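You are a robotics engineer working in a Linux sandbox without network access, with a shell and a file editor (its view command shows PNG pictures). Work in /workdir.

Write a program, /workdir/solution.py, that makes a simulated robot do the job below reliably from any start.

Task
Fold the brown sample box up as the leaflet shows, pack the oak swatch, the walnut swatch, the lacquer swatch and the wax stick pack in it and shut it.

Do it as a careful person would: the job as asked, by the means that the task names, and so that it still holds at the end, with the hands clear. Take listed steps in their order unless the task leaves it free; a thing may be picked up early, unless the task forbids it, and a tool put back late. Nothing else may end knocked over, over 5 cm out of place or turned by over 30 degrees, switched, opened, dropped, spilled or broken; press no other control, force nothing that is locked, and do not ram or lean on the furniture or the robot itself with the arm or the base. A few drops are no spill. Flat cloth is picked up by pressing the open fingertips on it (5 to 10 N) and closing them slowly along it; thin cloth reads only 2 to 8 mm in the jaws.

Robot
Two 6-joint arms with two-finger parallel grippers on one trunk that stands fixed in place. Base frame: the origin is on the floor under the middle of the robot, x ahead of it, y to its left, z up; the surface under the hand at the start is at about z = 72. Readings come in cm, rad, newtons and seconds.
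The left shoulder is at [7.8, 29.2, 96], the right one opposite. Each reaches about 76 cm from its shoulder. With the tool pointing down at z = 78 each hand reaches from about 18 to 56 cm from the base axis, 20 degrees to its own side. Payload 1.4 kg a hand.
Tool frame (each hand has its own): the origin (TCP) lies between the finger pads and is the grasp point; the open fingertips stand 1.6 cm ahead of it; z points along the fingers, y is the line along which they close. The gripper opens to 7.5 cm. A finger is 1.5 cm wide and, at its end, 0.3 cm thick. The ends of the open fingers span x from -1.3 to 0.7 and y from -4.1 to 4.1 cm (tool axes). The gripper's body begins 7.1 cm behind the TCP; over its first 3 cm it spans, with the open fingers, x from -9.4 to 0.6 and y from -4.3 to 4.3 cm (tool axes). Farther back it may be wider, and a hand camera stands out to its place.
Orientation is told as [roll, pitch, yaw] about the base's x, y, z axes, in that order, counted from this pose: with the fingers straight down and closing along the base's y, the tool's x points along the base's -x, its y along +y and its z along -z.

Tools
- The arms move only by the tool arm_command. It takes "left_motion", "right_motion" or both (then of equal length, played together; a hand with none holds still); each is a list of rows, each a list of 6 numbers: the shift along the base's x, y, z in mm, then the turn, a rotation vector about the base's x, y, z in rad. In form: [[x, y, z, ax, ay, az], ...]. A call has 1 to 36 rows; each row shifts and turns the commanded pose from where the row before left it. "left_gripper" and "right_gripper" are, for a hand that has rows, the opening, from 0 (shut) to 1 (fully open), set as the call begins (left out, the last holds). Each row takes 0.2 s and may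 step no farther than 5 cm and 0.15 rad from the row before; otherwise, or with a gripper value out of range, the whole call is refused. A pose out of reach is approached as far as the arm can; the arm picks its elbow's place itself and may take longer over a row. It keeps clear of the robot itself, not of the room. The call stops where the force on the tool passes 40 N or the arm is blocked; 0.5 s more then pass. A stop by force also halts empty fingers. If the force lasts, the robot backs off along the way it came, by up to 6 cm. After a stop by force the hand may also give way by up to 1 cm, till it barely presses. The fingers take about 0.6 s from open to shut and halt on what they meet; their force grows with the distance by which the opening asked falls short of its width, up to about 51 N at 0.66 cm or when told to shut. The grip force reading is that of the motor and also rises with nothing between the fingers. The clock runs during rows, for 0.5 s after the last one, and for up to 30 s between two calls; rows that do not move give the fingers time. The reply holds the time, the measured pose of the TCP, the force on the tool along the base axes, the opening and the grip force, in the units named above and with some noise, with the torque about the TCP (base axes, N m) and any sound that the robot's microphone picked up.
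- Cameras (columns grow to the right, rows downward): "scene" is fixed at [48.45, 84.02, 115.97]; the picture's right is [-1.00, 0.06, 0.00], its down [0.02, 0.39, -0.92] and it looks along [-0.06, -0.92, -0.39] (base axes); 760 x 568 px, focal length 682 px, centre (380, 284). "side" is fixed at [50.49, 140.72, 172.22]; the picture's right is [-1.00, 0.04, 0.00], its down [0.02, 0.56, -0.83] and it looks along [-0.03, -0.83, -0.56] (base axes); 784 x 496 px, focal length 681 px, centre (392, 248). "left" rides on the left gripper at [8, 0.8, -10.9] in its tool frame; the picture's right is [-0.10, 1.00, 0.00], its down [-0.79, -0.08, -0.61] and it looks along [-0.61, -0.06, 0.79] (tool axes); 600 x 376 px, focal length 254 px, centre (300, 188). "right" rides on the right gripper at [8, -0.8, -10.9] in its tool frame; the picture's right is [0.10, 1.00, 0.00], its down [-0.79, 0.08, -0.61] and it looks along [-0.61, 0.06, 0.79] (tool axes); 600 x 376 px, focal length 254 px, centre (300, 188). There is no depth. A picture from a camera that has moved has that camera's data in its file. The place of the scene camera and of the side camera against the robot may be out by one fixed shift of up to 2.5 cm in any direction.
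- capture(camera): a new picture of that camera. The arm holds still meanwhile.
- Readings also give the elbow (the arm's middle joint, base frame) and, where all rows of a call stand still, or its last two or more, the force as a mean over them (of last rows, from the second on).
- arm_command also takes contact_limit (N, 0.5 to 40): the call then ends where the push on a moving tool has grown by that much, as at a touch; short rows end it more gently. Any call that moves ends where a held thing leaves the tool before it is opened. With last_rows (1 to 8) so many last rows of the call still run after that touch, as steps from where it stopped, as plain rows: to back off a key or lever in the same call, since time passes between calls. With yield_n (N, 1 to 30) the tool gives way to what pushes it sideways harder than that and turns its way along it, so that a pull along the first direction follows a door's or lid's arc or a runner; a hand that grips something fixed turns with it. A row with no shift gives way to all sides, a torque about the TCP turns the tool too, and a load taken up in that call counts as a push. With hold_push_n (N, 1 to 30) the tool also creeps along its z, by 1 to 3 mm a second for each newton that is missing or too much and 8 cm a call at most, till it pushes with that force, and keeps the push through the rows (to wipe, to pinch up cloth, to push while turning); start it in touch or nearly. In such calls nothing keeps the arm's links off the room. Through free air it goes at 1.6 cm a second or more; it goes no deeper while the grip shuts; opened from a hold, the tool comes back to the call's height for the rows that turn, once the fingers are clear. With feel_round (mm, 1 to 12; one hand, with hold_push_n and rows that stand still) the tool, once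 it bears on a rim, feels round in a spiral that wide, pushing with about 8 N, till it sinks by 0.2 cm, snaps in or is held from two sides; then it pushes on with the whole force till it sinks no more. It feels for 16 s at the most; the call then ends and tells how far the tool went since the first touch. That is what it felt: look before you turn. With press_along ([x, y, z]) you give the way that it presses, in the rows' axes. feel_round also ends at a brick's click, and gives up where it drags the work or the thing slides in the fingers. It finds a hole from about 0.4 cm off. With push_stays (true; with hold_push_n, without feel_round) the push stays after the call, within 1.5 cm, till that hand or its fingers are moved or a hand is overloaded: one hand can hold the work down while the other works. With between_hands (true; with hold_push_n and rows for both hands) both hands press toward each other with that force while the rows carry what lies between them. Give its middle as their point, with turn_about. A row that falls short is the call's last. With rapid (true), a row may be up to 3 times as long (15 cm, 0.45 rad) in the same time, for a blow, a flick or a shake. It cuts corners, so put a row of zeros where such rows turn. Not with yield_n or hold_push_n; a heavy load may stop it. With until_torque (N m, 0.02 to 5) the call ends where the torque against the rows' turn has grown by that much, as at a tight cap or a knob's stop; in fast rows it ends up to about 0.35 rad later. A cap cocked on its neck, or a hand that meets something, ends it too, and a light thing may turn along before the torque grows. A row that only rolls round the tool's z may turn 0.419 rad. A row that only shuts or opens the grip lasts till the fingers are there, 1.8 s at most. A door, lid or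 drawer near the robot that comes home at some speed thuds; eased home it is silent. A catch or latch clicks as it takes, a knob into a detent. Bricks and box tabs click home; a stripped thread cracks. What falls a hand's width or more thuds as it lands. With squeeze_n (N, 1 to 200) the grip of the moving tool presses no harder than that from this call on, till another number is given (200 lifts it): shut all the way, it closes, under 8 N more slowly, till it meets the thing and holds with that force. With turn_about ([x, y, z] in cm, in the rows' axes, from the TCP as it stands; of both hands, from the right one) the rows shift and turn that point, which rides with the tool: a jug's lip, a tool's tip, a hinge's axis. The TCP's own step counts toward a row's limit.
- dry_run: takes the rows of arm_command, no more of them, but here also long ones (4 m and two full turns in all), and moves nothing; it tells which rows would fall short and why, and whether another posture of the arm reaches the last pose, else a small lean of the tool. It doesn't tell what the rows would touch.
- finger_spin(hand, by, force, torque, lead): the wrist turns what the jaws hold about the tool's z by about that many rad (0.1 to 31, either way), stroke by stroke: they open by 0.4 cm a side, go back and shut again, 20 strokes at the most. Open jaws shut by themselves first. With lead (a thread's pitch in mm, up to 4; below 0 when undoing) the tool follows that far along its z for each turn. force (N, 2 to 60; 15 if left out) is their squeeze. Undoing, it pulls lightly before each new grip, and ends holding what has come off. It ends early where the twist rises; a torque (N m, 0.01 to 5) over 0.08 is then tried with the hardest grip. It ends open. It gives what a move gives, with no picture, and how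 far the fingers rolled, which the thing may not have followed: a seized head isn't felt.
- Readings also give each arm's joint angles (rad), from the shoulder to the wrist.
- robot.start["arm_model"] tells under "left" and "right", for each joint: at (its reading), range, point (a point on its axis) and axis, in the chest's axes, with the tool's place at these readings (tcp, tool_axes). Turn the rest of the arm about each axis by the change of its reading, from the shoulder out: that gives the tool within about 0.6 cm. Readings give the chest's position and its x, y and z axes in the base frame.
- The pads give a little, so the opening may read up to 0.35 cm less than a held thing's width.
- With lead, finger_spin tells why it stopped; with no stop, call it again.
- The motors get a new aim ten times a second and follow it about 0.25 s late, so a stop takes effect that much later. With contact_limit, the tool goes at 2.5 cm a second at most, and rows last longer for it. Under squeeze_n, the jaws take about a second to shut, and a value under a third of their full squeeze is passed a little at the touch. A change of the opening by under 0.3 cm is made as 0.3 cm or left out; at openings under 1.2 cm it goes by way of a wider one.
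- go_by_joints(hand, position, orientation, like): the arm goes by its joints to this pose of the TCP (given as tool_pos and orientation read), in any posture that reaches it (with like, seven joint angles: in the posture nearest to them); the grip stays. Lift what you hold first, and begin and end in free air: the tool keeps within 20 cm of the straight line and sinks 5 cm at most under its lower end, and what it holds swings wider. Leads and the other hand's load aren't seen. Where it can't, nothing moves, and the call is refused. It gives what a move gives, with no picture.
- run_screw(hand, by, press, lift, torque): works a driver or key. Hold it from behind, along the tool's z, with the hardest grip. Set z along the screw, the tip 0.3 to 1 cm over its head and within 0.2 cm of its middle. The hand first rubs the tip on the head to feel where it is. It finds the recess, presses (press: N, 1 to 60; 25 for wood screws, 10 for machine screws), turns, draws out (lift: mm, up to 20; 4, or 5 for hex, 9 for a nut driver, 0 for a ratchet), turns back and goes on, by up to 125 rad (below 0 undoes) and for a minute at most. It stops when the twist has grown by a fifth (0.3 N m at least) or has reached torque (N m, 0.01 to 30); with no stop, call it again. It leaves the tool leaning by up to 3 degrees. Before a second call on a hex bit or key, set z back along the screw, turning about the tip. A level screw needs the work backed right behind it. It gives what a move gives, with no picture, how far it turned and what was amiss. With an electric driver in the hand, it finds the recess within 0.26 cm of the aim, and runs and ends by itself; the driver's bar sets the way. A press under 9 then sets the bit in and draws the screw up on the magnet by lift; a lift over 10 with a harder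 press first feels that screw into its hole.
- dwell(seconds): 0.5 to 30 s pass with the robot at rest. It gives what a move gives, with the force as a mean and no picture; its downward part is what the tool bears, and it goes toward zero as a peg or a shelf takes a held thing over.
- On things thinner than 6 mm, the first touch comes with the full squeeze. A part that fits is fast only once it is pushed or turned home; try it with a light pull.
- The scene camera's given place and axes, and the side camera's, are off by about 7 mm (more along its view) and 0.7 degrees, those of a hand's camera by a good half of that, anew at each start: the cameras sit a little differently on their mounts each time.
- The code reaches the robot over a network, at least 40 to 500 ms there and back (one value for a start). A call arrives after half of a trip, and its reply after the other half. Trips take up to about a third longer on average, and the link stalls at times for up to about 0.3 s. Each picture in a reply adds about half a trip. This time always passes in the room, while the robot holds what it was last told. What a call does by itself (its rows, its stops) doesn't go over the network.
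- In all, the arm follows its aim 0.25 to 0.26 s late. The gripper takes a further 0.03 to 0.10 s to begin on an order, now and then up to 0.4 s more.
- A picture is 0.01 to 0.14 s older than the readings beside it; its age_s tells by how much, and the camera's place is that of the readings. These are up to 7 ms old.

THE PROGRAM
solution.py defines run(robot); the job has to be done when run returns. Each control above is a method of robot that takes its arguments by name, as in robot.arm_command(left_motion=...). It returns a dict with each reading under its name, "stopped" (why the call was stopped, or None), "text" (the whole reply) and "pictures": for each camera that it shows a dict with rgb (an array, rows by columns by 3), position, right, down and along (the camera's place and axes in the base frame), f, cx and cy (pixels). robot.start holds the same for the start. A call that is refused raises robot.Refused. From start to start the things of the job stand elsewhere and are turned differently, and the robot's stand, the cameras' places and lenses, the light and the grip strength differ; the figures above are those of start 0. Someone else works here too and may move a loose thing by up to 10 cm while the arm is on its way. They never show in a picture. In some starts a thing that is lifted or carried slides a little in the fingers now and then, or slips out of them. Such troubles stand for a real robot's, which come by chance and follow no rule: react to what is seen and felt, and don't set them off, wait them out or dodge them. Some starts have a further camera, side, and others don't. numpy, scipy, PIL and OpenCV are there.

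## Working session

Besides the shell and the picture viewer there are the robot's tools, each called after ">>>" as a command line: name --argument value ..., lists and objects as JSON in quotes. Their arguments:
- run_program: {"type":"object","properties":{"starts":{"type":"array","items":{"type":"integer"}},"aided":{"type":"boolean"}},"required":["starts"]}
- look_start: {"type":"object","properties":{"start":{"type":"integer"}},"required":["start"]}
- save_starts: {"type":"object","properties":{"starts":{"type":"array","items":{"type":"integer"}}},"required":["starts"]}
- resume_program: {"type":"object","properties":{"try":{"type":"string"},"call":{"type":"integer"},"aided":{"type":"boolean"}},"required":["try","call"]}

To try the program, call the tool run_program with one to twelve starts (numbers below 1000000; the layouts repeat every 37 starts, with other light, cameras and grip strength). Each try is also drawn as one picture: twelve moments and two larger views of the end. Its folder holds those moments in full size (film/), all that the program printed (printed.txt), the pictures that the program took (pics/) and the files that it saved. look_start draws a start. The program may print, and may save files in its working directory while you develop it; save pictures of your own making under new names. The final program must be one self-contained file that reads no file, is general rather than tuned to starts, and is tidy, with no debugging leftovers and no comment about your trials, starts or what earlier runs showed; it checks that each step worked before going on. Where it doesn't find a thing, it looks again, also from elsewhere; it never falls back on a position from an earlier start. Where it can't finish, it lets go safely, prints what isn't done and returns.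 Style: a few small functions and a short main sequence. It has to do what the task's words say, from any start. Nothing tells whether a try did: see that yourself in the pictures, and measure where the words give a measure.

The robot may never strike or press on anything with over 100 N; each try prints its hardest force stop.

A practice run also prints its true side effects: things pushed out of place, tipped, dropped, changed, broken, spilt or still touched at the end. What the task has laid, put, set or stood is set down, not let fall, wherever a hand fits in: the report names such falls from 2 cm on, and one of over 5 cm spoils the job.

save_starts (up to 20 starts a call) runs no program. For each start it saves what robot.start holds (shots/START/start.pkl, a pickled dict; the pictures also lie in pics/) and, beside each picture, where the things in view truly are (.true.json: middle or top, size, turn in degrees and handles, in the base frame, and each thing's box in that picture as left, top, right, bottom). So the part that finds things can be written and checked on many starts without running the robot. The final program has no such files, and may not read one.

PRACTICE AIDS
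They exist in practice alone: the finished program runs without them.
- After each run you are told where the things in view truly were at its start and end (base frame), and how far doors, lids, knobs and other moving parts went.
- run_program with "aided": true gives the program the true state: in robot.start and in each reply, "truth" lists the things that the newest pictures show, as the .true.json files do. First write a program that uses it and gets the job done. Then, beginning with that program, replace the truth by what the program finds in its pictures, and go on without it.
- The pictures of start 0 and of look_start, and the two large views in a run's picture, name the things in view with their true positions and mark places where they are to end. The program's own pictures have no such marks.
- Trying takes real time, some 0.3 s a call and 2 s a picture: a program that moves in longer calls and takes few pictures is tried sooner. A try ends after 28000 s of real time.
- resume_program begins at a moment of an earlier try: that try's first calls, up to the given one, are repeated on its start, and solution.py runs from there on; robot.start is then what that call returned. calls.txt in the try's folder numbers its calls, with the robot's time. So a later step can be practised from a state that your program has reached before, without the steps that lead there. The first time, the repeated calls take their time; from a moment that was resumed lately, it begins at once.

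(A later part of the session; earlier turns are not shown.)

```bash
cd /workdir; wc -l src/*; ls runs | tail -15; cat src/f_fold* | head -420
```

```text
    92 src/a_base.py
   148 src/b_model.py
   198 src/c_view.py
   229 src/c_wfind.py
   125 src/d_kin.py
   331 src/e_cell.py
    93 src/e_survey.py
   588 src/f_fold.py
   120 src/g_lid.py
   198 src/h_items.py
    79 src/i_main.py
  2201 total
070_start22
070_start29
070_start6
071_start0
071_start10
071_start12
071_start14
071_start17
071_start22
071_start26
071_start29
071_start3
071_start34
071_start4
071_start6
# ---- Ways to work on the card ----

LOW = 42
SIDES = ("sideR", "sideL")
SQUARE = dict.fromkeys(SIDES, 92)
LOCKED = {**dict.fromkeys(SIDES + ("fearR", "fearL", "front"), 90.0), "inner": 180.0}
WORK_PLACES = list(product(product((34, 37, 40, 43), (-9, -13, -17, -21)), range(-120, -221, -10)))
STATIONS = (((36, -9), -172), ((40, -11), -213), ((40, -13), -170))
UPRIGHT = (90, 75, 105, 60, 120, 48, 132)
HOLDING_LEANS = ((12, 0), (26, 0), (30, 35), (30, -35), (38, 0), (24, 65), (36, 45))
TILTS = (0, 15, -15, 30, -30, 42, -42, 52, -52)


def distance_to(cell, place):
    """How far the box is from a place and heading; a quarter of a cm counts for a degree."""
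    return np.linalg.norm(place[0] - cell.origin[:2]) + abs(wrap(place[1] - cell.yaw)) / 4


def work_place(cell, plan):
    """The nearest other place to which the box can be slid so that a plan works out."""
    card = card_points(cell.angles)[::9]
    for place in sorted(WORK_PLACES, key=partial(distance_to, cell)):
        if distance_to(cell, place) > 2.5 and max(cell.angles[side] for side in SIDES) > LOW:
            with cell.supposing(*place):
                fits = cell.supported(np.zeros(3), 4) and cell.room_round(card) > -1.5 and plan()
            if fits and len(plan_slide(cell, sliding_way(cell, *place))[0]) > 6:
                return place


def make_room(cell, plan):
    """Slide the box, or else put an item aside, so that a plan works out. Returns whether there was a way to."""
    place = work_place(cell, plan)
    if place:
        note("--- arrange", plan.func.__name__, *place)  # dev
        steer(cell, *place)
        return True
    with cell.table.ignoring_items():
        hindered = cell.items and plan()
    if hindered:
        put_aside(cell, min(cell.items, key=lambda name: cdist([cell.item(name)[0]], card_points(cell.angles)).min()))
    return bool(hindered)


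def arrange(cell, plans, what):
    """Plan a step, by the first of the ways to plan it that works out, if need be after making room for it."""
    for plan in plans:
        found = plan()
        for _ in range(3):
            if found or not make_room(cell, plan):
                break
            found = plan()
        if found:
            return found
    raise Failed(f"the hands cannot reach the {what}")


class Flap:
    """A panel's hinge as it lies now: a point on it, the way out when flat, the way up, and the way along."""

    def __init__(self, angles, name):
        turn, shift = panel_frames({**angles, name: 0})[name]
        _, point, out, outline = PANELS[name]
        self.point, self.out, self.up = turn @ point + shift, turn @ out, turn @ Z
        self.along = turn @ np.abs(np.cross(Z, out))
        self.length = ((outline - point[:2]) @ out[:2]).max()
        self.upright = abs(self.along[2]) > 0.5
        self.along *= np.sign(self.along[2]) if self.upright else 1
        self.name, self.now = name, angles[name]
        self.low = self.now < LOW and not self.upright and self.point[2] < 1
        self.taken = float(np.clip(self.now + 33, 48, 62)) if self.low else self.now

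    def way(self, angle):
        return np.cos(np.radians(angle)) * self.out + np.sin(np.radians(angle)) * self.up

    def at(self, angle, radius, along=0.0, inward=0.0):
        return self.point + radius * self.way(angle) + along * self.along + inward * self.way(angle + 90)

    def axes(self, angle, tilt, side):
        """Tool axes in the flap's plane, tilted along the hinge; side tells toward which end the camera looks."""
        cos, sin, way = np.cos(np.radians(tilt)), np.sin(np.radians(tilt)), self.way(angle)
        return tool_axes(cos * way + sin * self.along, side * (cos * self.along - sin * way))

    def grip(self, angle, along, tilt, side):
        """The pose that holds the flap by its faces."""
        return self.at(angle, 0.62 * self.length, along), self.axes(angle, tilt, side)

    def grips(self, angles, *how):
        tip, axes = self.grip(0, *how)
        turns = Rotation.from_rotvec(np.outer(angles, np.cross(self.out, self.up)), degrees=True).as_matrix()
        return list(zip(turns @ (tip - self.point) + self.point, turns @ axes))


def finger_pose(tip, axes, width, toward):
    """The pose that puts the fingertip on that side at a place."""
    return tip - width / 2 * axes[:, 1] * np.sign(axes[:, 1] @ toward), axes


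def resting(most):
    """The angle to which a crease springs back after it was held for a while."""
    return 0.59 * most


def pinch_path(hand, flap, along, side):
    """Poses that roll the open hand about its inner fingertip, which presses on the card next to a flap."""
    pivot, span = flap.at(0, flap.length - 6.9, along, CARD / 2), 6.9
    path = [finger_pose(pivot + lift * Z, flap.axes(86.5, 0, side), span + 0.9, -flap.out) for lift in (1.4, -0.3)]
    for lean, slack in ((-3.5, 0.9), (-3.5, 0.2), (-1, 0.1), (6, 0), (15, -0.3), (24, -0.8), (31, -1.5), (37, -1.9)):
        pose = finger_pose(pivot, flap.axes(90 + lean, 0, side), span + slack, -flap.out)
        path.append(hand.pushing(pose, -28 * Z, pivot - pose[0]))
    return path


def plan_pinch(cell, name, places, facing=1.0):
    """How many poses of a pinch can be taken, and how; a hand that rolls toward its shoulder has less hold."""
    flap = Flap(cell.angles, name)
    ways = [(hand.follows(pinch_path(hand, flap, along, side)), hand, along, side)
            for hand, along, side in product((cell.right, cell.left), places, (1, -1))
            if -flap.out @ hand.toward_shoulder(flap.at(0, 0, along)) <= facing]
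    return max((way for way in ways if way[0] >= 9), key=lambda way: way[0], default=None)


def pinch_lift(cell, name, places):
    """Crease a flat flap so that its edge stays off the table."""
    count, hand, along, side = arrange(cell, [partial(plan_pinch, cell, name, places, facing) for facing in (0.57, 1.0)], name)
    note("--- pinch", name, hand.name, along, side, count)  # dev
    cell.other(hand).park()
    flap = Flap(cell.angles, name)
    tip, axes = pinch_path(hand, flap, along, side)[0]
    hand.travel((tip + 5 * Z, axes), 7.5)
    hand.look(0.4)
    hand.move([(tip, axes)])
    hand.trim()
    hand.touch((tip, axes))
    path = pinch_path(hand, flap, along, side)[:count]
    with suppress(Failed):
        hand.move(path[1:3], step=1.2, settle=1)
        hand.ease(30)
        hand.move(path[3:4], 0, squeeze_n=21, settle=5)
        where(hand, "shut", name)  # dev
        hand.move(path[4:], turn=0.06, settle=1)
    where(hand, "rolled", name)  # dev
    if hand.width > 3.8:
        cell.wait(20)
        where(hand, "held", name)  # dev
        cell.angles[name] = max(cell.angles[name], 25 if flap.length < 4.2 else 19)
    else:
        cell.angles[name] += 6
    hand.move([hand.pushing(hand.pose, -8 * Z)], 7.5, settle=1)
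    hand.move([(tip + 0.3 * Z - 0.5 * flap.out, flap.axes(105, 0, side)), (tip + 5 * Z, axes)])
    hand.look(1.2, **{name: 10})


def holding_path(hand, spot, lean, swing, turn, press=20):
    toward = turn_z(swing) @ hand.toward_shoulder(spot)
    pose = spot, tool_axes(leaning(toward, lean), turn_z(turn) @ toward)
    return [(spot + 7 * Z, pose[1]), (spot + 1.2 * Z, pose[1]), pose, hand.pushing(pose, -press * Z) if press and hand.reaches([pose], 0) else pose]


def hold_beside(holder, spots, room):
    """A way to press on the card at one of the spots, clear of the room that the other arm takes."""
    card, best = card_points(holder.cell.angles), (1.8, None)
    room = room[np.unique(np.round(room / 1.2), axis=0, return_index=True)[1]]
    for (lean, swing), spot, turn in product(HOLDING_LEANS, spots, (0, 45, -45, 85, -85)):
        hold = vec(*spot, CARD), lean, swing, turn
        pose = holding_path(holder, *hold, 0)[2]
        if holder.cell.supported(hold[0], 2) and gap(holder.room([pose], 0), room) > best[0] and not hand_meets(pose, 0, card[card[:, 2] > 0.8], 0.6):
            path = holding_path(holder, *hold)
            clear = holder.reaches(path, 0) and gap(holder.room(path[2:], 0), room)
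            if clear > 4.5:
                return hold
            best = (clear, hold) if clear > best[0] else best
    return best[1]


def hold_down(holder, hold):
    holder.cell.other(holder).park()
    holder.travel(holding_path(holder, *hold)[0], 0)
    holder.look(0.3)
    holder.move(holding_path(holder, *hold)[1:2], step=1.5)
    holder.touch(holding_path(holder, *hold)[2], CARD)
    holder.move(holding_path(holder, *hold)[3:], step=1.5, settle=1)
    where(holder, "holding", "-")  # dev


def approach(flap, along, tilt, side):
    """Poses that bring the fingers, 3 cm open, round a flap's edge; under a low flap, one slides along the table."""
    tip, axes = flap.grip(flap.taken, along, tilt, side)
    if not flap.low:
        return [(tip - back * axes[:, 2], axes) for back in (5.5, 3, 0)]
    edge, low = flap.at(flap.now, flap.length, along), 0.3 + 0.45 * abs(np.sin(np.radians(tilt)))
    under = edge - flap.way(flap.taken) * (edge[2] - low) / flap.way(flap.taken)[2]
    outside = edge + 0.7 * flap.out + (low - edge[2]) * Z
    path = [finger_pose(spot, axes, 3, flap.out) for spot in (outside + 4 * Z, outside + 0.6 * Z, outside, under)]
    return path + [(under - 0.3 * Z, axes)]


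def rolls(cell, flap, least, goal, places, tilts):
    """The ways to turn a flap in one grip, the best first: how far, with which hand, and how."""
    angles, found = np.linspace(flap.taken, goal, 25), []
    card = card_points(cell.angles, np.array(NAMES)[CARRIED[flap.name]])
    needed = np.sum([angle < least or resting(angle) < flap.now + 3 for angle in angles])
    for tilt, along, side in product(tilts, places, (-1, 1)):
        path = flap.grips(angles, along, tilt, side)
        for hand in (cell.right, cell.left):
            count = hand.follows(path, 0.3)
            if count > needed and hand.reaches(approach(flap, along, tilt, side), 3):
                count = next((k for k in range(count) if hand_meets(path[k], 0.3, card)), count)
                if count > needed:
                    score = angles[count - 1] - 12 * (abs(along) > 7) - 0.5 * tilts.index(tilt)
                    found.append((score, angles[count - 1], hand, (along, tilt, side)))
    return [way[1:] for way in sorted(found, key=lambda way: -way[0])]


def take_flap(hand, name, *how, squeeze=200):
    """Grip a flap by its faces. Returns the angle at which it is held."""
    cell = hand.cell
    hand.travel(approach(Flap(cell.angles, name), *how)[0], 3)
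    hand.look(0.4, **{name: 4})
    flap = Flap(cell.angles, name)
    path = approach(flap, *how)
    hand.move(path[1:2])
    hand.trim()
    if flap.low and cell.supported(path[2][0], 1.5):
        hand.touch(path[2])
    hand.move(path[2:4], step=0.7 if flap.low else 1.2, settle=1)
    where(hand, "around", name)  # dev
    hand.move(path[-1:], 0, squeeze_n=squeeze, step=0.6, settle=4)
    where(hand, "gripped", name)  # dev
    if hand.width < 0.1:
        cell.doubt(**{name: 40})
        raise Failed(f"the fingers missed the {name}")
    return flap.taken


def let_go(hand, slid=1.2, **doubts):
    hand.move([hand.aim], 3, settle=1)
    hand.back_off(5.5)
    hand.look(slid, **doubts)


def note_fold(cell, name, most):
    """Expect a crease to spring back from this angle; the flaps on it may have been bent on the way."""
    cell.angles[name] = max(cell.angles[name], resting(most))
    cell.doubt(**{hinge: 12 for hinge in HINGES if name in (hinge, PANELS[hinge][0])})


def plan_roll(cell, name, least, goal, places, tilts, spots):
    flap = Flap(cell.angles, name)
    for limit, hand, how in rolls(cell, flap, least, goal, places, tilts)[:6]:
        if not spots:
            return limit, hand, how, None
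        path = flap.grips(np.linspace(flap.taken, limit, 8), *how)
        hold = hold_beside(cell.other(hand), spots, hand.room(path + approach(flap, *how)[:1], 3))
        if hold:
            return limit, hand, how, hold


def turn_flap(hand, flap, start, limit, how, push):
    """Turn a gripped flap as far as it goes toward the limit, hold it there until the crease has set, and ease it back."""
    with suppress(Failed):
        for angles in np.linspace(start, limit, 10)[1:].reshape(3, 3):
            hand.ease()
            hand.move([hand.pushing(pose, -push * Z) for pose in flap.grips(angles, *how)], turn=0.07)
    most = 90 + np.degrees(rotvec(hand.aim[1] @ flap.grip(90, *how)[1].T) @ np.cross(flap.out, flap.up))
    where(hand, "rolled", flap.name, PANELS[flap.name][0])  # dev
    hand.cell.wait(5 if flap.upright else 30)
    where(hand, "held", flap.name, PANELS[flap.name][0])  # dev
    note_fold(hand.cell, flap.name, most)
    hand.move(flap.grips(np.linspace(most, max(resting(most) + 6, start), 5), *how), turn=0.09)


def roll_flap(cell, name, enough, goal, places, tilts=TILTS, spots=()):
    """Grip a flap by its faces and turn it toward the goal; the other hand holds the box at one of the spots, if any."""
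    limit, hand, how, hold = arrange(cell, [partial(plan_roll, cell, name, least, goal, places, tilts, spots) for least in (enough, 0)], name)
    note("--- roll", name, limit, hand.name, *how, *(hold or ()))  # dev
    hold_down(cell.other(hand), hold) if hold else cell.other(hand).park()
    slid = 0.3 if hold else 1.2
    try:
        start = take_flap(hand, name, *how)
        turn_flap(hand, Flap({**cell.angles, **SQUARE}, name), start, limit, how, 0 if hold else 3)
    except Failed:
        note("  roll failed")  # dev
        cell.doubt(**{name: 30})
        slid = 2.5
    let_go(hand, slid)
    if hold:
        hand.park()
        cell.other(hand).back_off(7)


def pressing_route(flap, goal, along, side):
    """One fingertip stands on the card while the other one lays a raised flap over toward it."""
    pivot = flap.at(0, -min(flap.length + 1.3, 6.8 - flap.length * np.cos(np.radians(flap.now))), along, CARD / 2)
    axes = flap.axes(90 + np.clip((flap.now - 65) / 2, 0, 12), 0, side)
    route = [(finger_pose(pivot + lift * Z, axes, 7.5, -flap.out), 7.5, np.zeros(3)) for lift in (7, 3.5, -0.3)]
    route.append((route[-1][0], 7.5, -12 * Z))
    for angle in np.linspace(flap.now, goal, 8)[1:]:
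        span = flap.at(angle, 0.66 * flap.length, along, -0.3) - pivot
        width = min(np.linalg.norm(span), 7.5)
        axes = flap.axes(90 + np.degrees(np.arcsin(span[2] / width)), 0, side)
        route.append((finger_pose(pivot, axes, width, -flap.out), width, -22 * Z))
    return route


def can_follow(hand, route):
    return all(hand.reaches([pose], width) and hand.reaches([hand.pushing(pose, force)], width) for pose, width, force in route)


def plan_press(cell, name, goal, places):
    flap, card = Flap(cell.angles, name), card_points(cell.angles, np.array(NAMES)[CARRIED[name]])
    for along, hand, side in product(places, (cell.right, cell.left), (1, -1)):
        route = pressing_route(flap, goal, along, side)
        if can_follow(hand, route) and not any(hand_meets(pose, width, card[card[:, 2] > 0.8]) for pose, width, _ in route):
            return hand, (goal, along, side)


def press_flap(cell, name, goal, places):
    """Lay a raised flap far over, so that it springs back to upright; the hand falls short of the goal by a little."""
    hand, how = arrange(cell, [partial(plan_press, cell, name, goal, places)], name)
    note("--- press", name, hand.name, *how)  # dev
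    cell.other(hand).park()
    hand.travel(*pressing_route(Flap(cell.angles, name), *how)[0][:2])
    hand.look(0.4, **{name: 4})
    route = pressing_route(Flap(cell.angles, name), *how)
    hand.move([route[1][0]])
    hand.trim(0.25)
    hand.touch(route[2][0], CARD)
    with suppress(Failed):
        follow(hand, route[3:], name, step=1.5, turn=0.08)
    cell.wait(30)
    where(hand, "held", name)  # dev
    note_fold(cell, name, goal - 13)
    with suppress(Failed):
        follow(hand, [(pose, width, -10 * Z) for pose, width, _ in route[-3:2:-2]], name)
    hand.move([pose for pose, _, _ in route[2::-2]], 7.5)
    hand.look(0.8)


def fold_flap(cell, name, places, least, rest):
    """Turn a flap that lies on the table past upright, so that it springs back to the angle rest, or to the least one."""
    goal, middle, rolled, presses = rest / resting(1), [along for along in places if abs(along) < 7], False, 0
    for attempt in range(10):
        flap, farthest = Flap(cell.angles, name), min(goal, 155)
        if flap.now > least - 2 * max(presses - 1, 0):
            return
        if flap.now < (17 if attempt < 2 else 11):
            pinch_lift(cell, name, middle)
        elif flap.now < 55 or not rolled and rolls(cell, flap, farthest - 5, farthest, places, TILTS):
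            roll_flap(cell, name, 105, farthest, places)
            rolled = True
        else:
            press_flap(cell, name, min(goal + 13 + 5 * presses, 182), middle)
            presses += 1
    raise Failed(f"the {name} does not stay up")


def ear_spots(name):
    ear = PANELS[name][1][:2]
    return sorted((spot for spot in product((-5, 0, 5), (-10, -5, 0, 5, 10)) if np.linalg.norm(spot - ear) > 12.5),
                  key=lambda spot: abs(spot[1]) > 7)


def fold_ear(cell, name):
    spots = ear_spots(name)
    for _ in range(4):
        if cell.angles[name] > 70:
            return
        roll_flap(cell, name, 140, 150, (0.0,), UPRIGHT, spots)
    if cell.angles[name] <= 70:
        raise Failed(f"the {name} does not stay folded")


def sliding_way(cell, spot, yaw):
    """Shifts and turns (box frame) that lead the box to a place and heading, in a bow round what stands on the table."""
    shift, swing = (vec(*spot, TABLE) - cell.origin) @ cell.turn * vec(1, 1, 0), wrap(yaw - cell.yaw)
    card = card_points(cell.angles)[::9]

    def way(bow):
        return [(share * shift + np.sin(np.pi * share) * bow, share * swing) for share in np.linspace(0, 1, 11)]

    def cost(bow):
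        return np.linalg.norm(bow) + sum(max(1 - cell.room_round(card @ turn_z(turn).T + place), 0) + 3 * (not cell.supported(place, 4))
                                         for place, turn in way(bow))

    return way(min((size * heading(toward) for size in (0, 4, 8) for toward in range(0, 360, 45)), key=cost))


def sliding_path(pose, way):
    """The poses that take the gripped box along a way; the pads and the card give by a few degrees."""
    return [(turn_z(swing) @ pose[0] + shift + 0.5 * Z, turn_z(swing + np.clip(swing, -4, 4)) @ pose[1]) for shift, swing in way]


def plan_slide(cell, way):
    """The grip on a side that takes the box farthest along a way, after that part of the way."""
    best = [], None, None, None
    for tilt, name, hand, along, side in product(TILTS, SIDES, (cell.right, cell.left), (3, -3, 6, -6), (-1, 1)):
        flap = Flap(cell.angles, name)
        if len(best[0]) < len(way) and flap.now > LOW and hand.reaches(approach(flap, along, tilt, side), 3):
            pose = flap.grip(flap.now, along, tilt, side)
            count = hand.follows(sliding_path(pose, way), 3)
            if count > len(best[0]) and not hand_meets(pose, 3, card_points(cell.angles, [name])):
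                best = way[:count], hand, name, (along, tilt, side)
    return best


def slide(hand, way):
    cell, (tip, axes) = hand.cell, hand.pose
    hand.move(sliding_path((tip, axes), way), step=1.2, turn=0.05, settle=1)
    hand.trim(0.6, 4, vec(1, 1, 0))
    turn = turn_z(np.degrees(rotvec(hand.pose[1] @ axes.T)[2]) - np.clip(way[-1][1], -4, 4))
    cell.origin, cell.turn = cell.in_base((hand.pose[0] - turn @ tip) * vec(1, 1, 0)), cell.turn @ turn
    hand.relax()


def steer(cell, spot, yaw):
    """Slide the box to a place and heading, by a raised side."""
    for attempt in range(4):
        if distance_to(cell, (spot, yaw)) < 2.5 + attempt / 2:
            return
        way, hand, name, how = plan_slide(cell, sliding_way(cell, spot, yaw))
```

```bash
cd /workdir; sed -n 420,600p src/f_fold.py; cat src/g_lid.py src/i_main.py
```

```text
        way, hand, name, how = plan_slide(cell, sliding_way(cell, spot, yaw))
        if len(way) < 3:
            raise Failed("the box cannot be moved to where both hands reach it")
        note("--- steer", name, hand.name, len(way), *how, "to", spot, yaw, "room", min(cell.room_round(card_points(cell.angles) @ turn_z(t).T + p) for p, t in way))  # dev
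        cell.other(hand).park()
        take_flap(hand, name, *how)
        slide(hand, way[1:])
        where(hand, "steered", name)  # dev
        let_go(hand)


def follow(hand, route, name, **options):
    """Go along a route of poses, each with its opening and the force that it takes."""
    for pose, width, force in route:
        with suppress(Slipped):
            hand.move([hand.pushing(pose, force)], width, **options)
        where(hand, "route", *name.split())  # dev


def lifting_route(angles, *how):
    """The inner wall, held by its faces, draws the front wall up and lets it down again."""
    route = [(pose, 3, np.zeros(3)) for pose in approach(Flap(angles, "inner"), *how)[:1]]
    for front, bend, pull in ((15, 5, 1), (35, -5, 3), (52, -22, 5), (65, -33, 6), (45, -15, 2), (30, 0, 0)):
        pose = Flap({**angles, "front": front}, "inner").grip(angles["inner"] + bend, *how)
        route.append((pose, 0, pull * Flap(angles, "front").way(front + 90)))
    return route


def hold_during(hand, route, along):
    """If the hand can follow the route: how the other one can hold the box meanwhile, in line with the push."""
    if can_follow(hand, route):
        room = np.concatenate([hand.room([pose, hand.pushing(pose, force)], width) for pose, width, force in route])
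        return hold_beside(hand.cell.other(hand), [(along, 1), (along, 3.5), (along - 2, 4), (along, 5)], room)


def plan_lift(cell):
    for tilt, hand, side in product(TILTS[:7], (cell.left, cell.right), (1, -1)):
        hold = hold_during(hand, lifting_route(cell.angles, 0, tilt, side), 0)
        if hold:
            return hand, (0, tilt, side), hold


def lift_front(cell):
    """Crease the front wall, so that a finger fits under it."""
    hand, how, hold = arrange(cell, [partial(plan_lift, cell)], "front wall")
    note("--- lift front", hand.name, *how, *hold)  # dev
    hold_down(cell.other(hand), hold)
    take_flap(hand, "inner", *how)
    follow(hand, lifting_route(cell.angles, *how)[1:], "front inner", step=0.8)
    cell.angles["front"] = 25
    let_go(hand, 0.3, front=12, inner=12)
    hand.park()
    cell.other(hand).back_off(7)


def closing_route(angles, along, tilt, side):
    """One finger's pad raises the front wall; then the other finger turns the inner wall over the ears and down."""
    flap, route = Flap(angles, "front"), []

    def add(tip, lean, width, force):
        route.append((finger_pose(tip, flap.axes(lean, tilt, side), width, -Y), width, force))

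    for back, up, push in ((7.0, 5, 0), (6.4, 1.6, 0), (6.2, -0.1, 2), (6.0, 0.9, 0), (4.0, 0.8, 0)):
        add(flap.at(0, back, along) + up * Z, 50, 7.2, -push * Z)
    for front, lean, depth, push in ((40, 55, 1.4, 2), (57, 62, 1.7, 3), (70, 56, 1.8, 5), (82, 50, 1.9, 7), (90, 44, 2.0, 8)):
        add(flap.at(front, flap.length, along, -CARD / 2) - depth * flap.way(max(lean, front)), lean, 7.2, push * flap.way(front + 90))
    for lean, width, *force in ((45, 4.5, 7, -2), (58, 3.9, 4, -7), (72, 3.5, 2, -9), (84, 3.0, 0, -9), (90, 2.2, 0, -7)):
        add(flap.at(90, 2.6, along, -CARD / 2), lean, width, vec(0, *force))
    return route


def stroking_route(along, axes):
    return [((vec(along, -7.25, height), axes), width, -push * Z) for height, width, push in ((3.0, 2.3, 0), (1.7, 1.2, 17))]


def topping_route(along, lean, toward, turn):
    """The shut fingertips press on the top of the front wall."""
    spot, axes = vec(along, -7.15, 5.3), tool_axes(leaning(heading(toward), lean), heading(turn))
    return [((spot + lift * Z, axes), 0, vec(0, push / 14, -push)) for lift, push in ((6, 0), (1.3, 0), (0, 8), (0, 28))]


def plan_top(hand, room):
    for lean, along, toward, turn in product((0, 12, 24), (-4.5, -6), (180, 135, 90), (90, 65, 115)):
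        route = topping_route(along, lean, toward, turn)
        if can_follow(hand, route) and gap(hand.room([route[0][0], route[3][0], hand.pushing(*route[3][::2])], 0), room) > 2.5:
            return along, lean, toward, turn


def plan_close(cell):
    for how in ((2, 35, 1), (2, 26, 1), (3, 42, 1), (1, 18, 1)):
        route = closing_route(cell.angles, *how)
        stroke = stroking_route(how[0], route[-1][0][1])
        hold = hold_during(cell.left, route + stroke, how[0])
        top = hold and plan_top(cell.right, cell.left.room([stroke[0][0], cell.left.pushing(*stroke[1][::2])], 2.3))
        if top:
            return how, hold, top


def stroke_down(hand, along, axes, squeeze):
    """Squeeze the double wall and stroke down it, which draws the inner wall down."""
    (high, width, _), (low, _, force) = stroking_route(along, axes)
    hand.relax()
    hand.move([high], max(width, hand.width + 0.6 * (squeeze > 13)), settle=1)
    hand.trim(0.7, 1.2)
    hand.lead = np.zeros(3)
    where(hand, "high", "front", "inner", "top")  # dev
    with suppress(Failed):
        hand.move([high], 0, squeeze_n=squeeze, settle=6)
        where(hand, "soft", "front", "inner", "top")  # dev
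        hand.move([hand.pushing(low, force)], step=1, settle=2)
    where(hand, "down", "front", "inner", "top")  # dev


def turn_in(hand, how):
    """Raise the front wall and turn the inner wall over the ears. Returns the hand's axes."""
    cell = hand.cell
    hand.travel(*closing_route(cell.angles, *how)[0][:2])
    hand.look(inner=4, front=4)
    route = closing_route(cell.angles, *how)
    hand.move([route[1][0]], step=1.2)
    hand.touch(route[2][0])
    hand.move([route[3][0]])
    hand.trim(0.25)
    follow(hand, route[4:], "front inner top", step=0.9, turn=0.08)
    cell.wait(1)
    if hand.width > 2.9:
        cell.angles.update(front=45, inner=100)
        raise Failed("the inner wall does not go over the ears")
    cell.angles.update(front=90, inner=175)
    return route[-1][0][1]


def press_top(hand, top):
    route = topping_route(*top)
    hand.back_off(8)
    hand.travel(*route[0][:2])
    with suppress(Lost):
        hand.look(0.3, inner=6)
    hand.move([route[1][0]], step=1.5)
    hand.trim()
    with suppress(Failed):
        follow(hand, route[2:], "front inner top", step=1, settle=1)


def close_front(cell):
    """Raise the front wall, fold the inner wall over the ears and press its tabs into the floor until they click."""
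    how, hold, top = arrange(cell, [partial(plan_close, cell)], "front wall")
    note("--- close front", *how, *hold, *top)  # dev
    hand, helper, clicks = cell.left, cell.right, cell.clicks
    hold_down(helper, hold)
    axes = turn_in(hand, how)
    stroke_down(hand, how[0], axes, 13)
    if cell.clicks == clicks:
        press_top(helper, top)
    for attempt in range(6):
        if cell.clicks == clicks:
            stroke_down(hand, how[0], axes, 14 + 10 * attempt * (hand.width > 1.6))
            cell.wait(4)
    cell.locked = LOCKED if cell.clicks > clicks else {}
    cell.angles.update(cell.locked or dict(front=55, inner=110))
    cell.doubts = {name: doubt for name, doubt in cell.doubts.items() if name not in cell.locked}
    hand.relax()
    hand.move([(hand.aim[0] + 0.5 * Z, axes)], 4, settle=1)
    helper.back_off(6)
    helper.park()
    hand.back_off(7)
    if not cell.locked:
        raise Failed("the tabs of the front wall did not click")
    hand.look(1.0)
# ---- The lid ----

RAISING = ((0, 0), (12, 3), (28, 6), (44, 8), (60, 9), (76, 10))


def raising_route(angles, name, along, tilt, side, last_tilt):
    """A wing, held lightly by its faces so that it can pivot there, draws the lid and the back wall up."""
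    flap = Flap(angles, name)
    route = [(approach(flap, along, tilt, side)[0], 3, np.zeros(3))]
    for back, lid in RAISING:
        tip = Flap({**angles, "back": back, "lid": lid}, name).at(flap.now, 0.55 * flap.length, along)
        axes = flap.axes(flap.now, tilt + (last_tilt - tilt) * back / RAISING[-1][0], side)
        route.append(((tip, axes), 0, 1.5 * Flap(angles, "back").way(back + 90) * (back > 0)))
    return route


def plan_raise(cell):
    for (tilt, last_tilt), name, hand, along, side in product(
            ((15, -35), (0, -35), (-15, -42), (30, -35), (-30, -50)), ("wingR", "wingL"), (cell.right, cell.left), (1.5, -0.5), (1, -1)):
        route = raising_route(cell.angles, name, along, tilt, side, last_tilt)
        if can_follow(hand, route) and not any(hand_meets(pose, 3, card_points({**cell.angles, "back": back, "lid": lid}, [name]))
                                               for (pose, _, _), (back, lid) in zip(route[1:], RAISING)):
            hold = hold_beside(cell.other(hand), [(0, -1), (-4, -1), (4, -1)], hand.room([pose for pose, _, _ in route], 3))
            if hold:
                return hand, name, (along, tilt, side, last_tilt), hold


def raise_lid(cell):
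    hand, name, how, hold = arrange(cell, [partial(plan_raise, cell)], "lid")
    note("--- raise", hand.name, name, *how, *hold)  # dev
    hold_down(cell.other(hand), hold)
    take_flap(hand, name, *how[:3], squeeze=16)
    route = raising_route(cell.angles, name, *how)
    follow(hand, route[2:], "back lid " + name, step=1.2, turn=0.07)
    cell.wait(30)
    where(hand, "held", "back", "lid", name)  # dev
    hand.move([route[-2][0], route[-3][0]], step=1.2, turn=0.07, settle=1)
    cell.angles.update(back=resting(RAISING[-1][0]), lid=2)
    let_go(hand, 0.3, back=10, lid=10)
    hand.park()
    cell.other(hand).back_off(7)


def on_lid(back, lid, axes, radius, push=0):
    """The fingertips at the lid's outside; while it still lies back, the fingers' flank is at its far edge."""
    flap = Flap({**dict.fromkeys(HINGES, 0), "back": back}, "lid")
    tip = flap.at(lid, flap.length, 0, -0.4) + 3 * axes[:, 2] if back + lid < 75 else flap.at(lid, radius, 0, -0.4)
    return finger_pose(tip + 0.3 * Y, axes, 0.9, -Y), 0.9, (22 / radius + push) * flap.way(lid + 90)


def shutting_route(angles, lean, toward, turn):
    """The hand goes behind the lid and lays it over until the tuck flap is inside the front wall."""
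    axes = tool_axes(leaning(heading(toward), lean), heading(turn))
    route = [on_lid(angles["back"] + (88 - angles["back"]) * share, angles["lid"] + (10 - angles["lid"]) * share, axes, 11.5)
             for share in np.linspace(0, 1, 6)]
    route += [on_lid(89, lid, axes, radius, push) for lid, radius, push in (
        (20, 10, 0), (32, 9, 0), (45, 8.3, 0), (57, 8, 0), (66, 8, 2), (74, 8, 5), (82, 8, 8), (88, 8, 11))]
    tip = route[0][0][0] + 2 * Y
    return [((tip - 7 * axes[:, 2], axes), 0.9, np.zeros(3)), ((tip, axes), 0.9, np.zeros(3))] + route


def horn_path(axes):
    """The fingers, leaning forward, come down astride the front wall; the back of the inner one is a shoehorn."""
    return [(vec(0, -7.1, 4.0) - back * axes[:, 2], axes) for back in (8, 3.5, 0)]


def plan_shut(cell):
    horns = (tool_axes(leaning(-Y, 28), heading(turn)) for turn in (0, 180))
    horn = next((axes for axes in horns if cell.left.reaches(horn_path(axes), 3.4)), None)
    for how in product((30, 24), (90, 75), (0, -12, 12)):
        route = shutting_route(cell.angles, *how)
        if horn is not None and can_follow(cell.right, route + [(route[-1][0], 0.9, -18 * Z)]):
            return how, horn


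def set_horn(hand, axes):
    """Grip the front wall; the opening tells how deep the fingers are."""
    path = horn_path(axes)
    hand.travel(path[0], 3.4)
    hand.look(0.4, back=6)
    hand.move(path[1:2], step=1.5)
    hand.trim()
    tip = path[2][0]
    for _ in range(3):
        hand.move([(tip, axes)], 3.4, step=1.2, settle=1)
        hand.move([(tip, axes)], 0, squeeze_n=14, settle=6)
        where(hand, "horn", "front")  # dev
        if 1.25 < hand.width < 1.8:
            return
        tip = tip + np.clip((hand.width - 1.5) / 0.47, -0.9, 0.9) * Z
    raise Failed("the fingers do not sit on the front wall")


def shut_lid(cell):
    how, horn = arrange(cell, [partial(plan_shut, cell)], "lid")
    note("--- shut", *how, horn[:, 2], horn[:, 0])  # dev
    hand, holder = cell.right, cell.left
    hand.park()
    set_horn(holder, horn)
    hand.travel(*shutting_route(cell.angles, *how)[0][:2])
    hand.look(0.3, back=6, lid=6)
    route = shutting_route(cell.angles, *how)
    hand.move([route[1][0]])
    hand.trim(0.3)
    follow(hand, route[2:-2], "back lid tuck", step=1.0, settle=1)
    for width, goal in ((2.4, route[-2]), (3.2, route[-1])):
        holder.move([holder.aim], width, settle=2)
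        follow(hand, [goal], "back lid tuck", step=1.0, settle=1)
        if hand.pose[0][2] < 5.8:
            break
    holder.move(horn_path(horn)[1::-1], step=1)
    where(holder, "left off", "back", "lid", "tuck")  # dev
    over, axes = route[-1][0]
    follow(hand, [((over, axes), 0.9, -18 * Z)], "back lid tuck wingR wingL", step=0.8, settle=1)
    cell.wait(30)
    where(hand, "held", "back", "lid", "tuck")  # dev
    cell.angles.update(back=90, lid=90, tuck=88)
    hand.move([(over, axes), (over - 10 * axes[:, 2], axes)], step=1)
    where(hand, "off", "back", "lid", "tuck")  # dev
    hand.look(1, lid=10, back=4)


# ---- The job ----

SIDE_PLACES, INNER_PLACES, WING_PLACES, TUCK_PLACES = (2, -2, 5, -5), (4.7, -4.7, 0), (1.5, 4, -0.5), (0, 3, -3, 5, -5)


def clear_way(cell):
    """Put aside the items that lie where the card is or will be."""
    for name in sorted(cell.items, key=lambda name: cell.items[name][0][0]):
        for _ in range(2):
            if name in cell.items and cdist([cell.items[name][0][:2]], work_area(cell)[:, :2]).min() < 6:
                persist(cell, put_aside, name)


def next_station(cell):
    clear_way(cell)
    (x, y), yaw = cell.stations.pop(0)
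    persist(cell, steer, (x + max(6 - cell.table.free[cell.table.cells(vec(x, y))], 0), y), yaw)


def fold_up(cell, name, *how):
    persist(cell, fold_flap, name, *how, unsure=[name])


def first_side(cell):
    """The side that can be turned farthest where the blank lies; it then serves as a handle."""
    def farthest(name):
        ways = rolls(cell, Flap({**cell.angles, name: 22}, name), 0, 155, SIDE_PLACES, TILTS)
        return ways[0][0] + 30 * bool(plan_pinch(cell, name, SIDE_PLACES, 0.57)) if ways and plan_pinch(cell, name, SIDE_PLACES) else 0

    return max(SIDES, key=farthest)


def fold_sides(cell):
    first = first_side(cell)
    for name in sorted(SIDES, key=lambda name: name != first) + [first]:
        fold_up(cell, name, SIDE_PLACES, 85, 92)


def fold_ears(cell):
    for names in (("bearR", "bearL", "fearL"), ("fearR",)):
        next_station(cell)
        for name in names:
            persist(cell, fold_ear, name, unsure=[name])


def fold_front(cell):
    if not cell.locked:
        fold_flap(cell, "inner", INNER_PLACES, 66, 84)
        if cell.angles["front"] < 15:
            lift_front(cell)
        close_front(cell)


def fold_lid(cell):
    fold_up(cell, "wingL", WING_PLACES, 88, 95)
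    next_station(cell)
    fold_up(cell, "tuck", TUCK_PLACES, 72, 78)
    fold_up(cell, "wingR", WING_PLACES, 88, 95)
    persist(cell, raise_lid, unsure=["back", "lid"])


def pack_all(cell):
    for name in ITEMS:
        persist(cell, pack, name, tries=6)


def do_job(cell):
    survey(cell)
    clear_way(cell)
    fold_sides(cell)
    fold_ears(cell)
    persist(cell, fold_front, unsure=["front", "inner"])
    fold_lid(cell)
    pack_all(cell)
    persist(cell, shut_lid, unsure=["back", "lid"])
    cell.right.park()
    cell.left.park()
```

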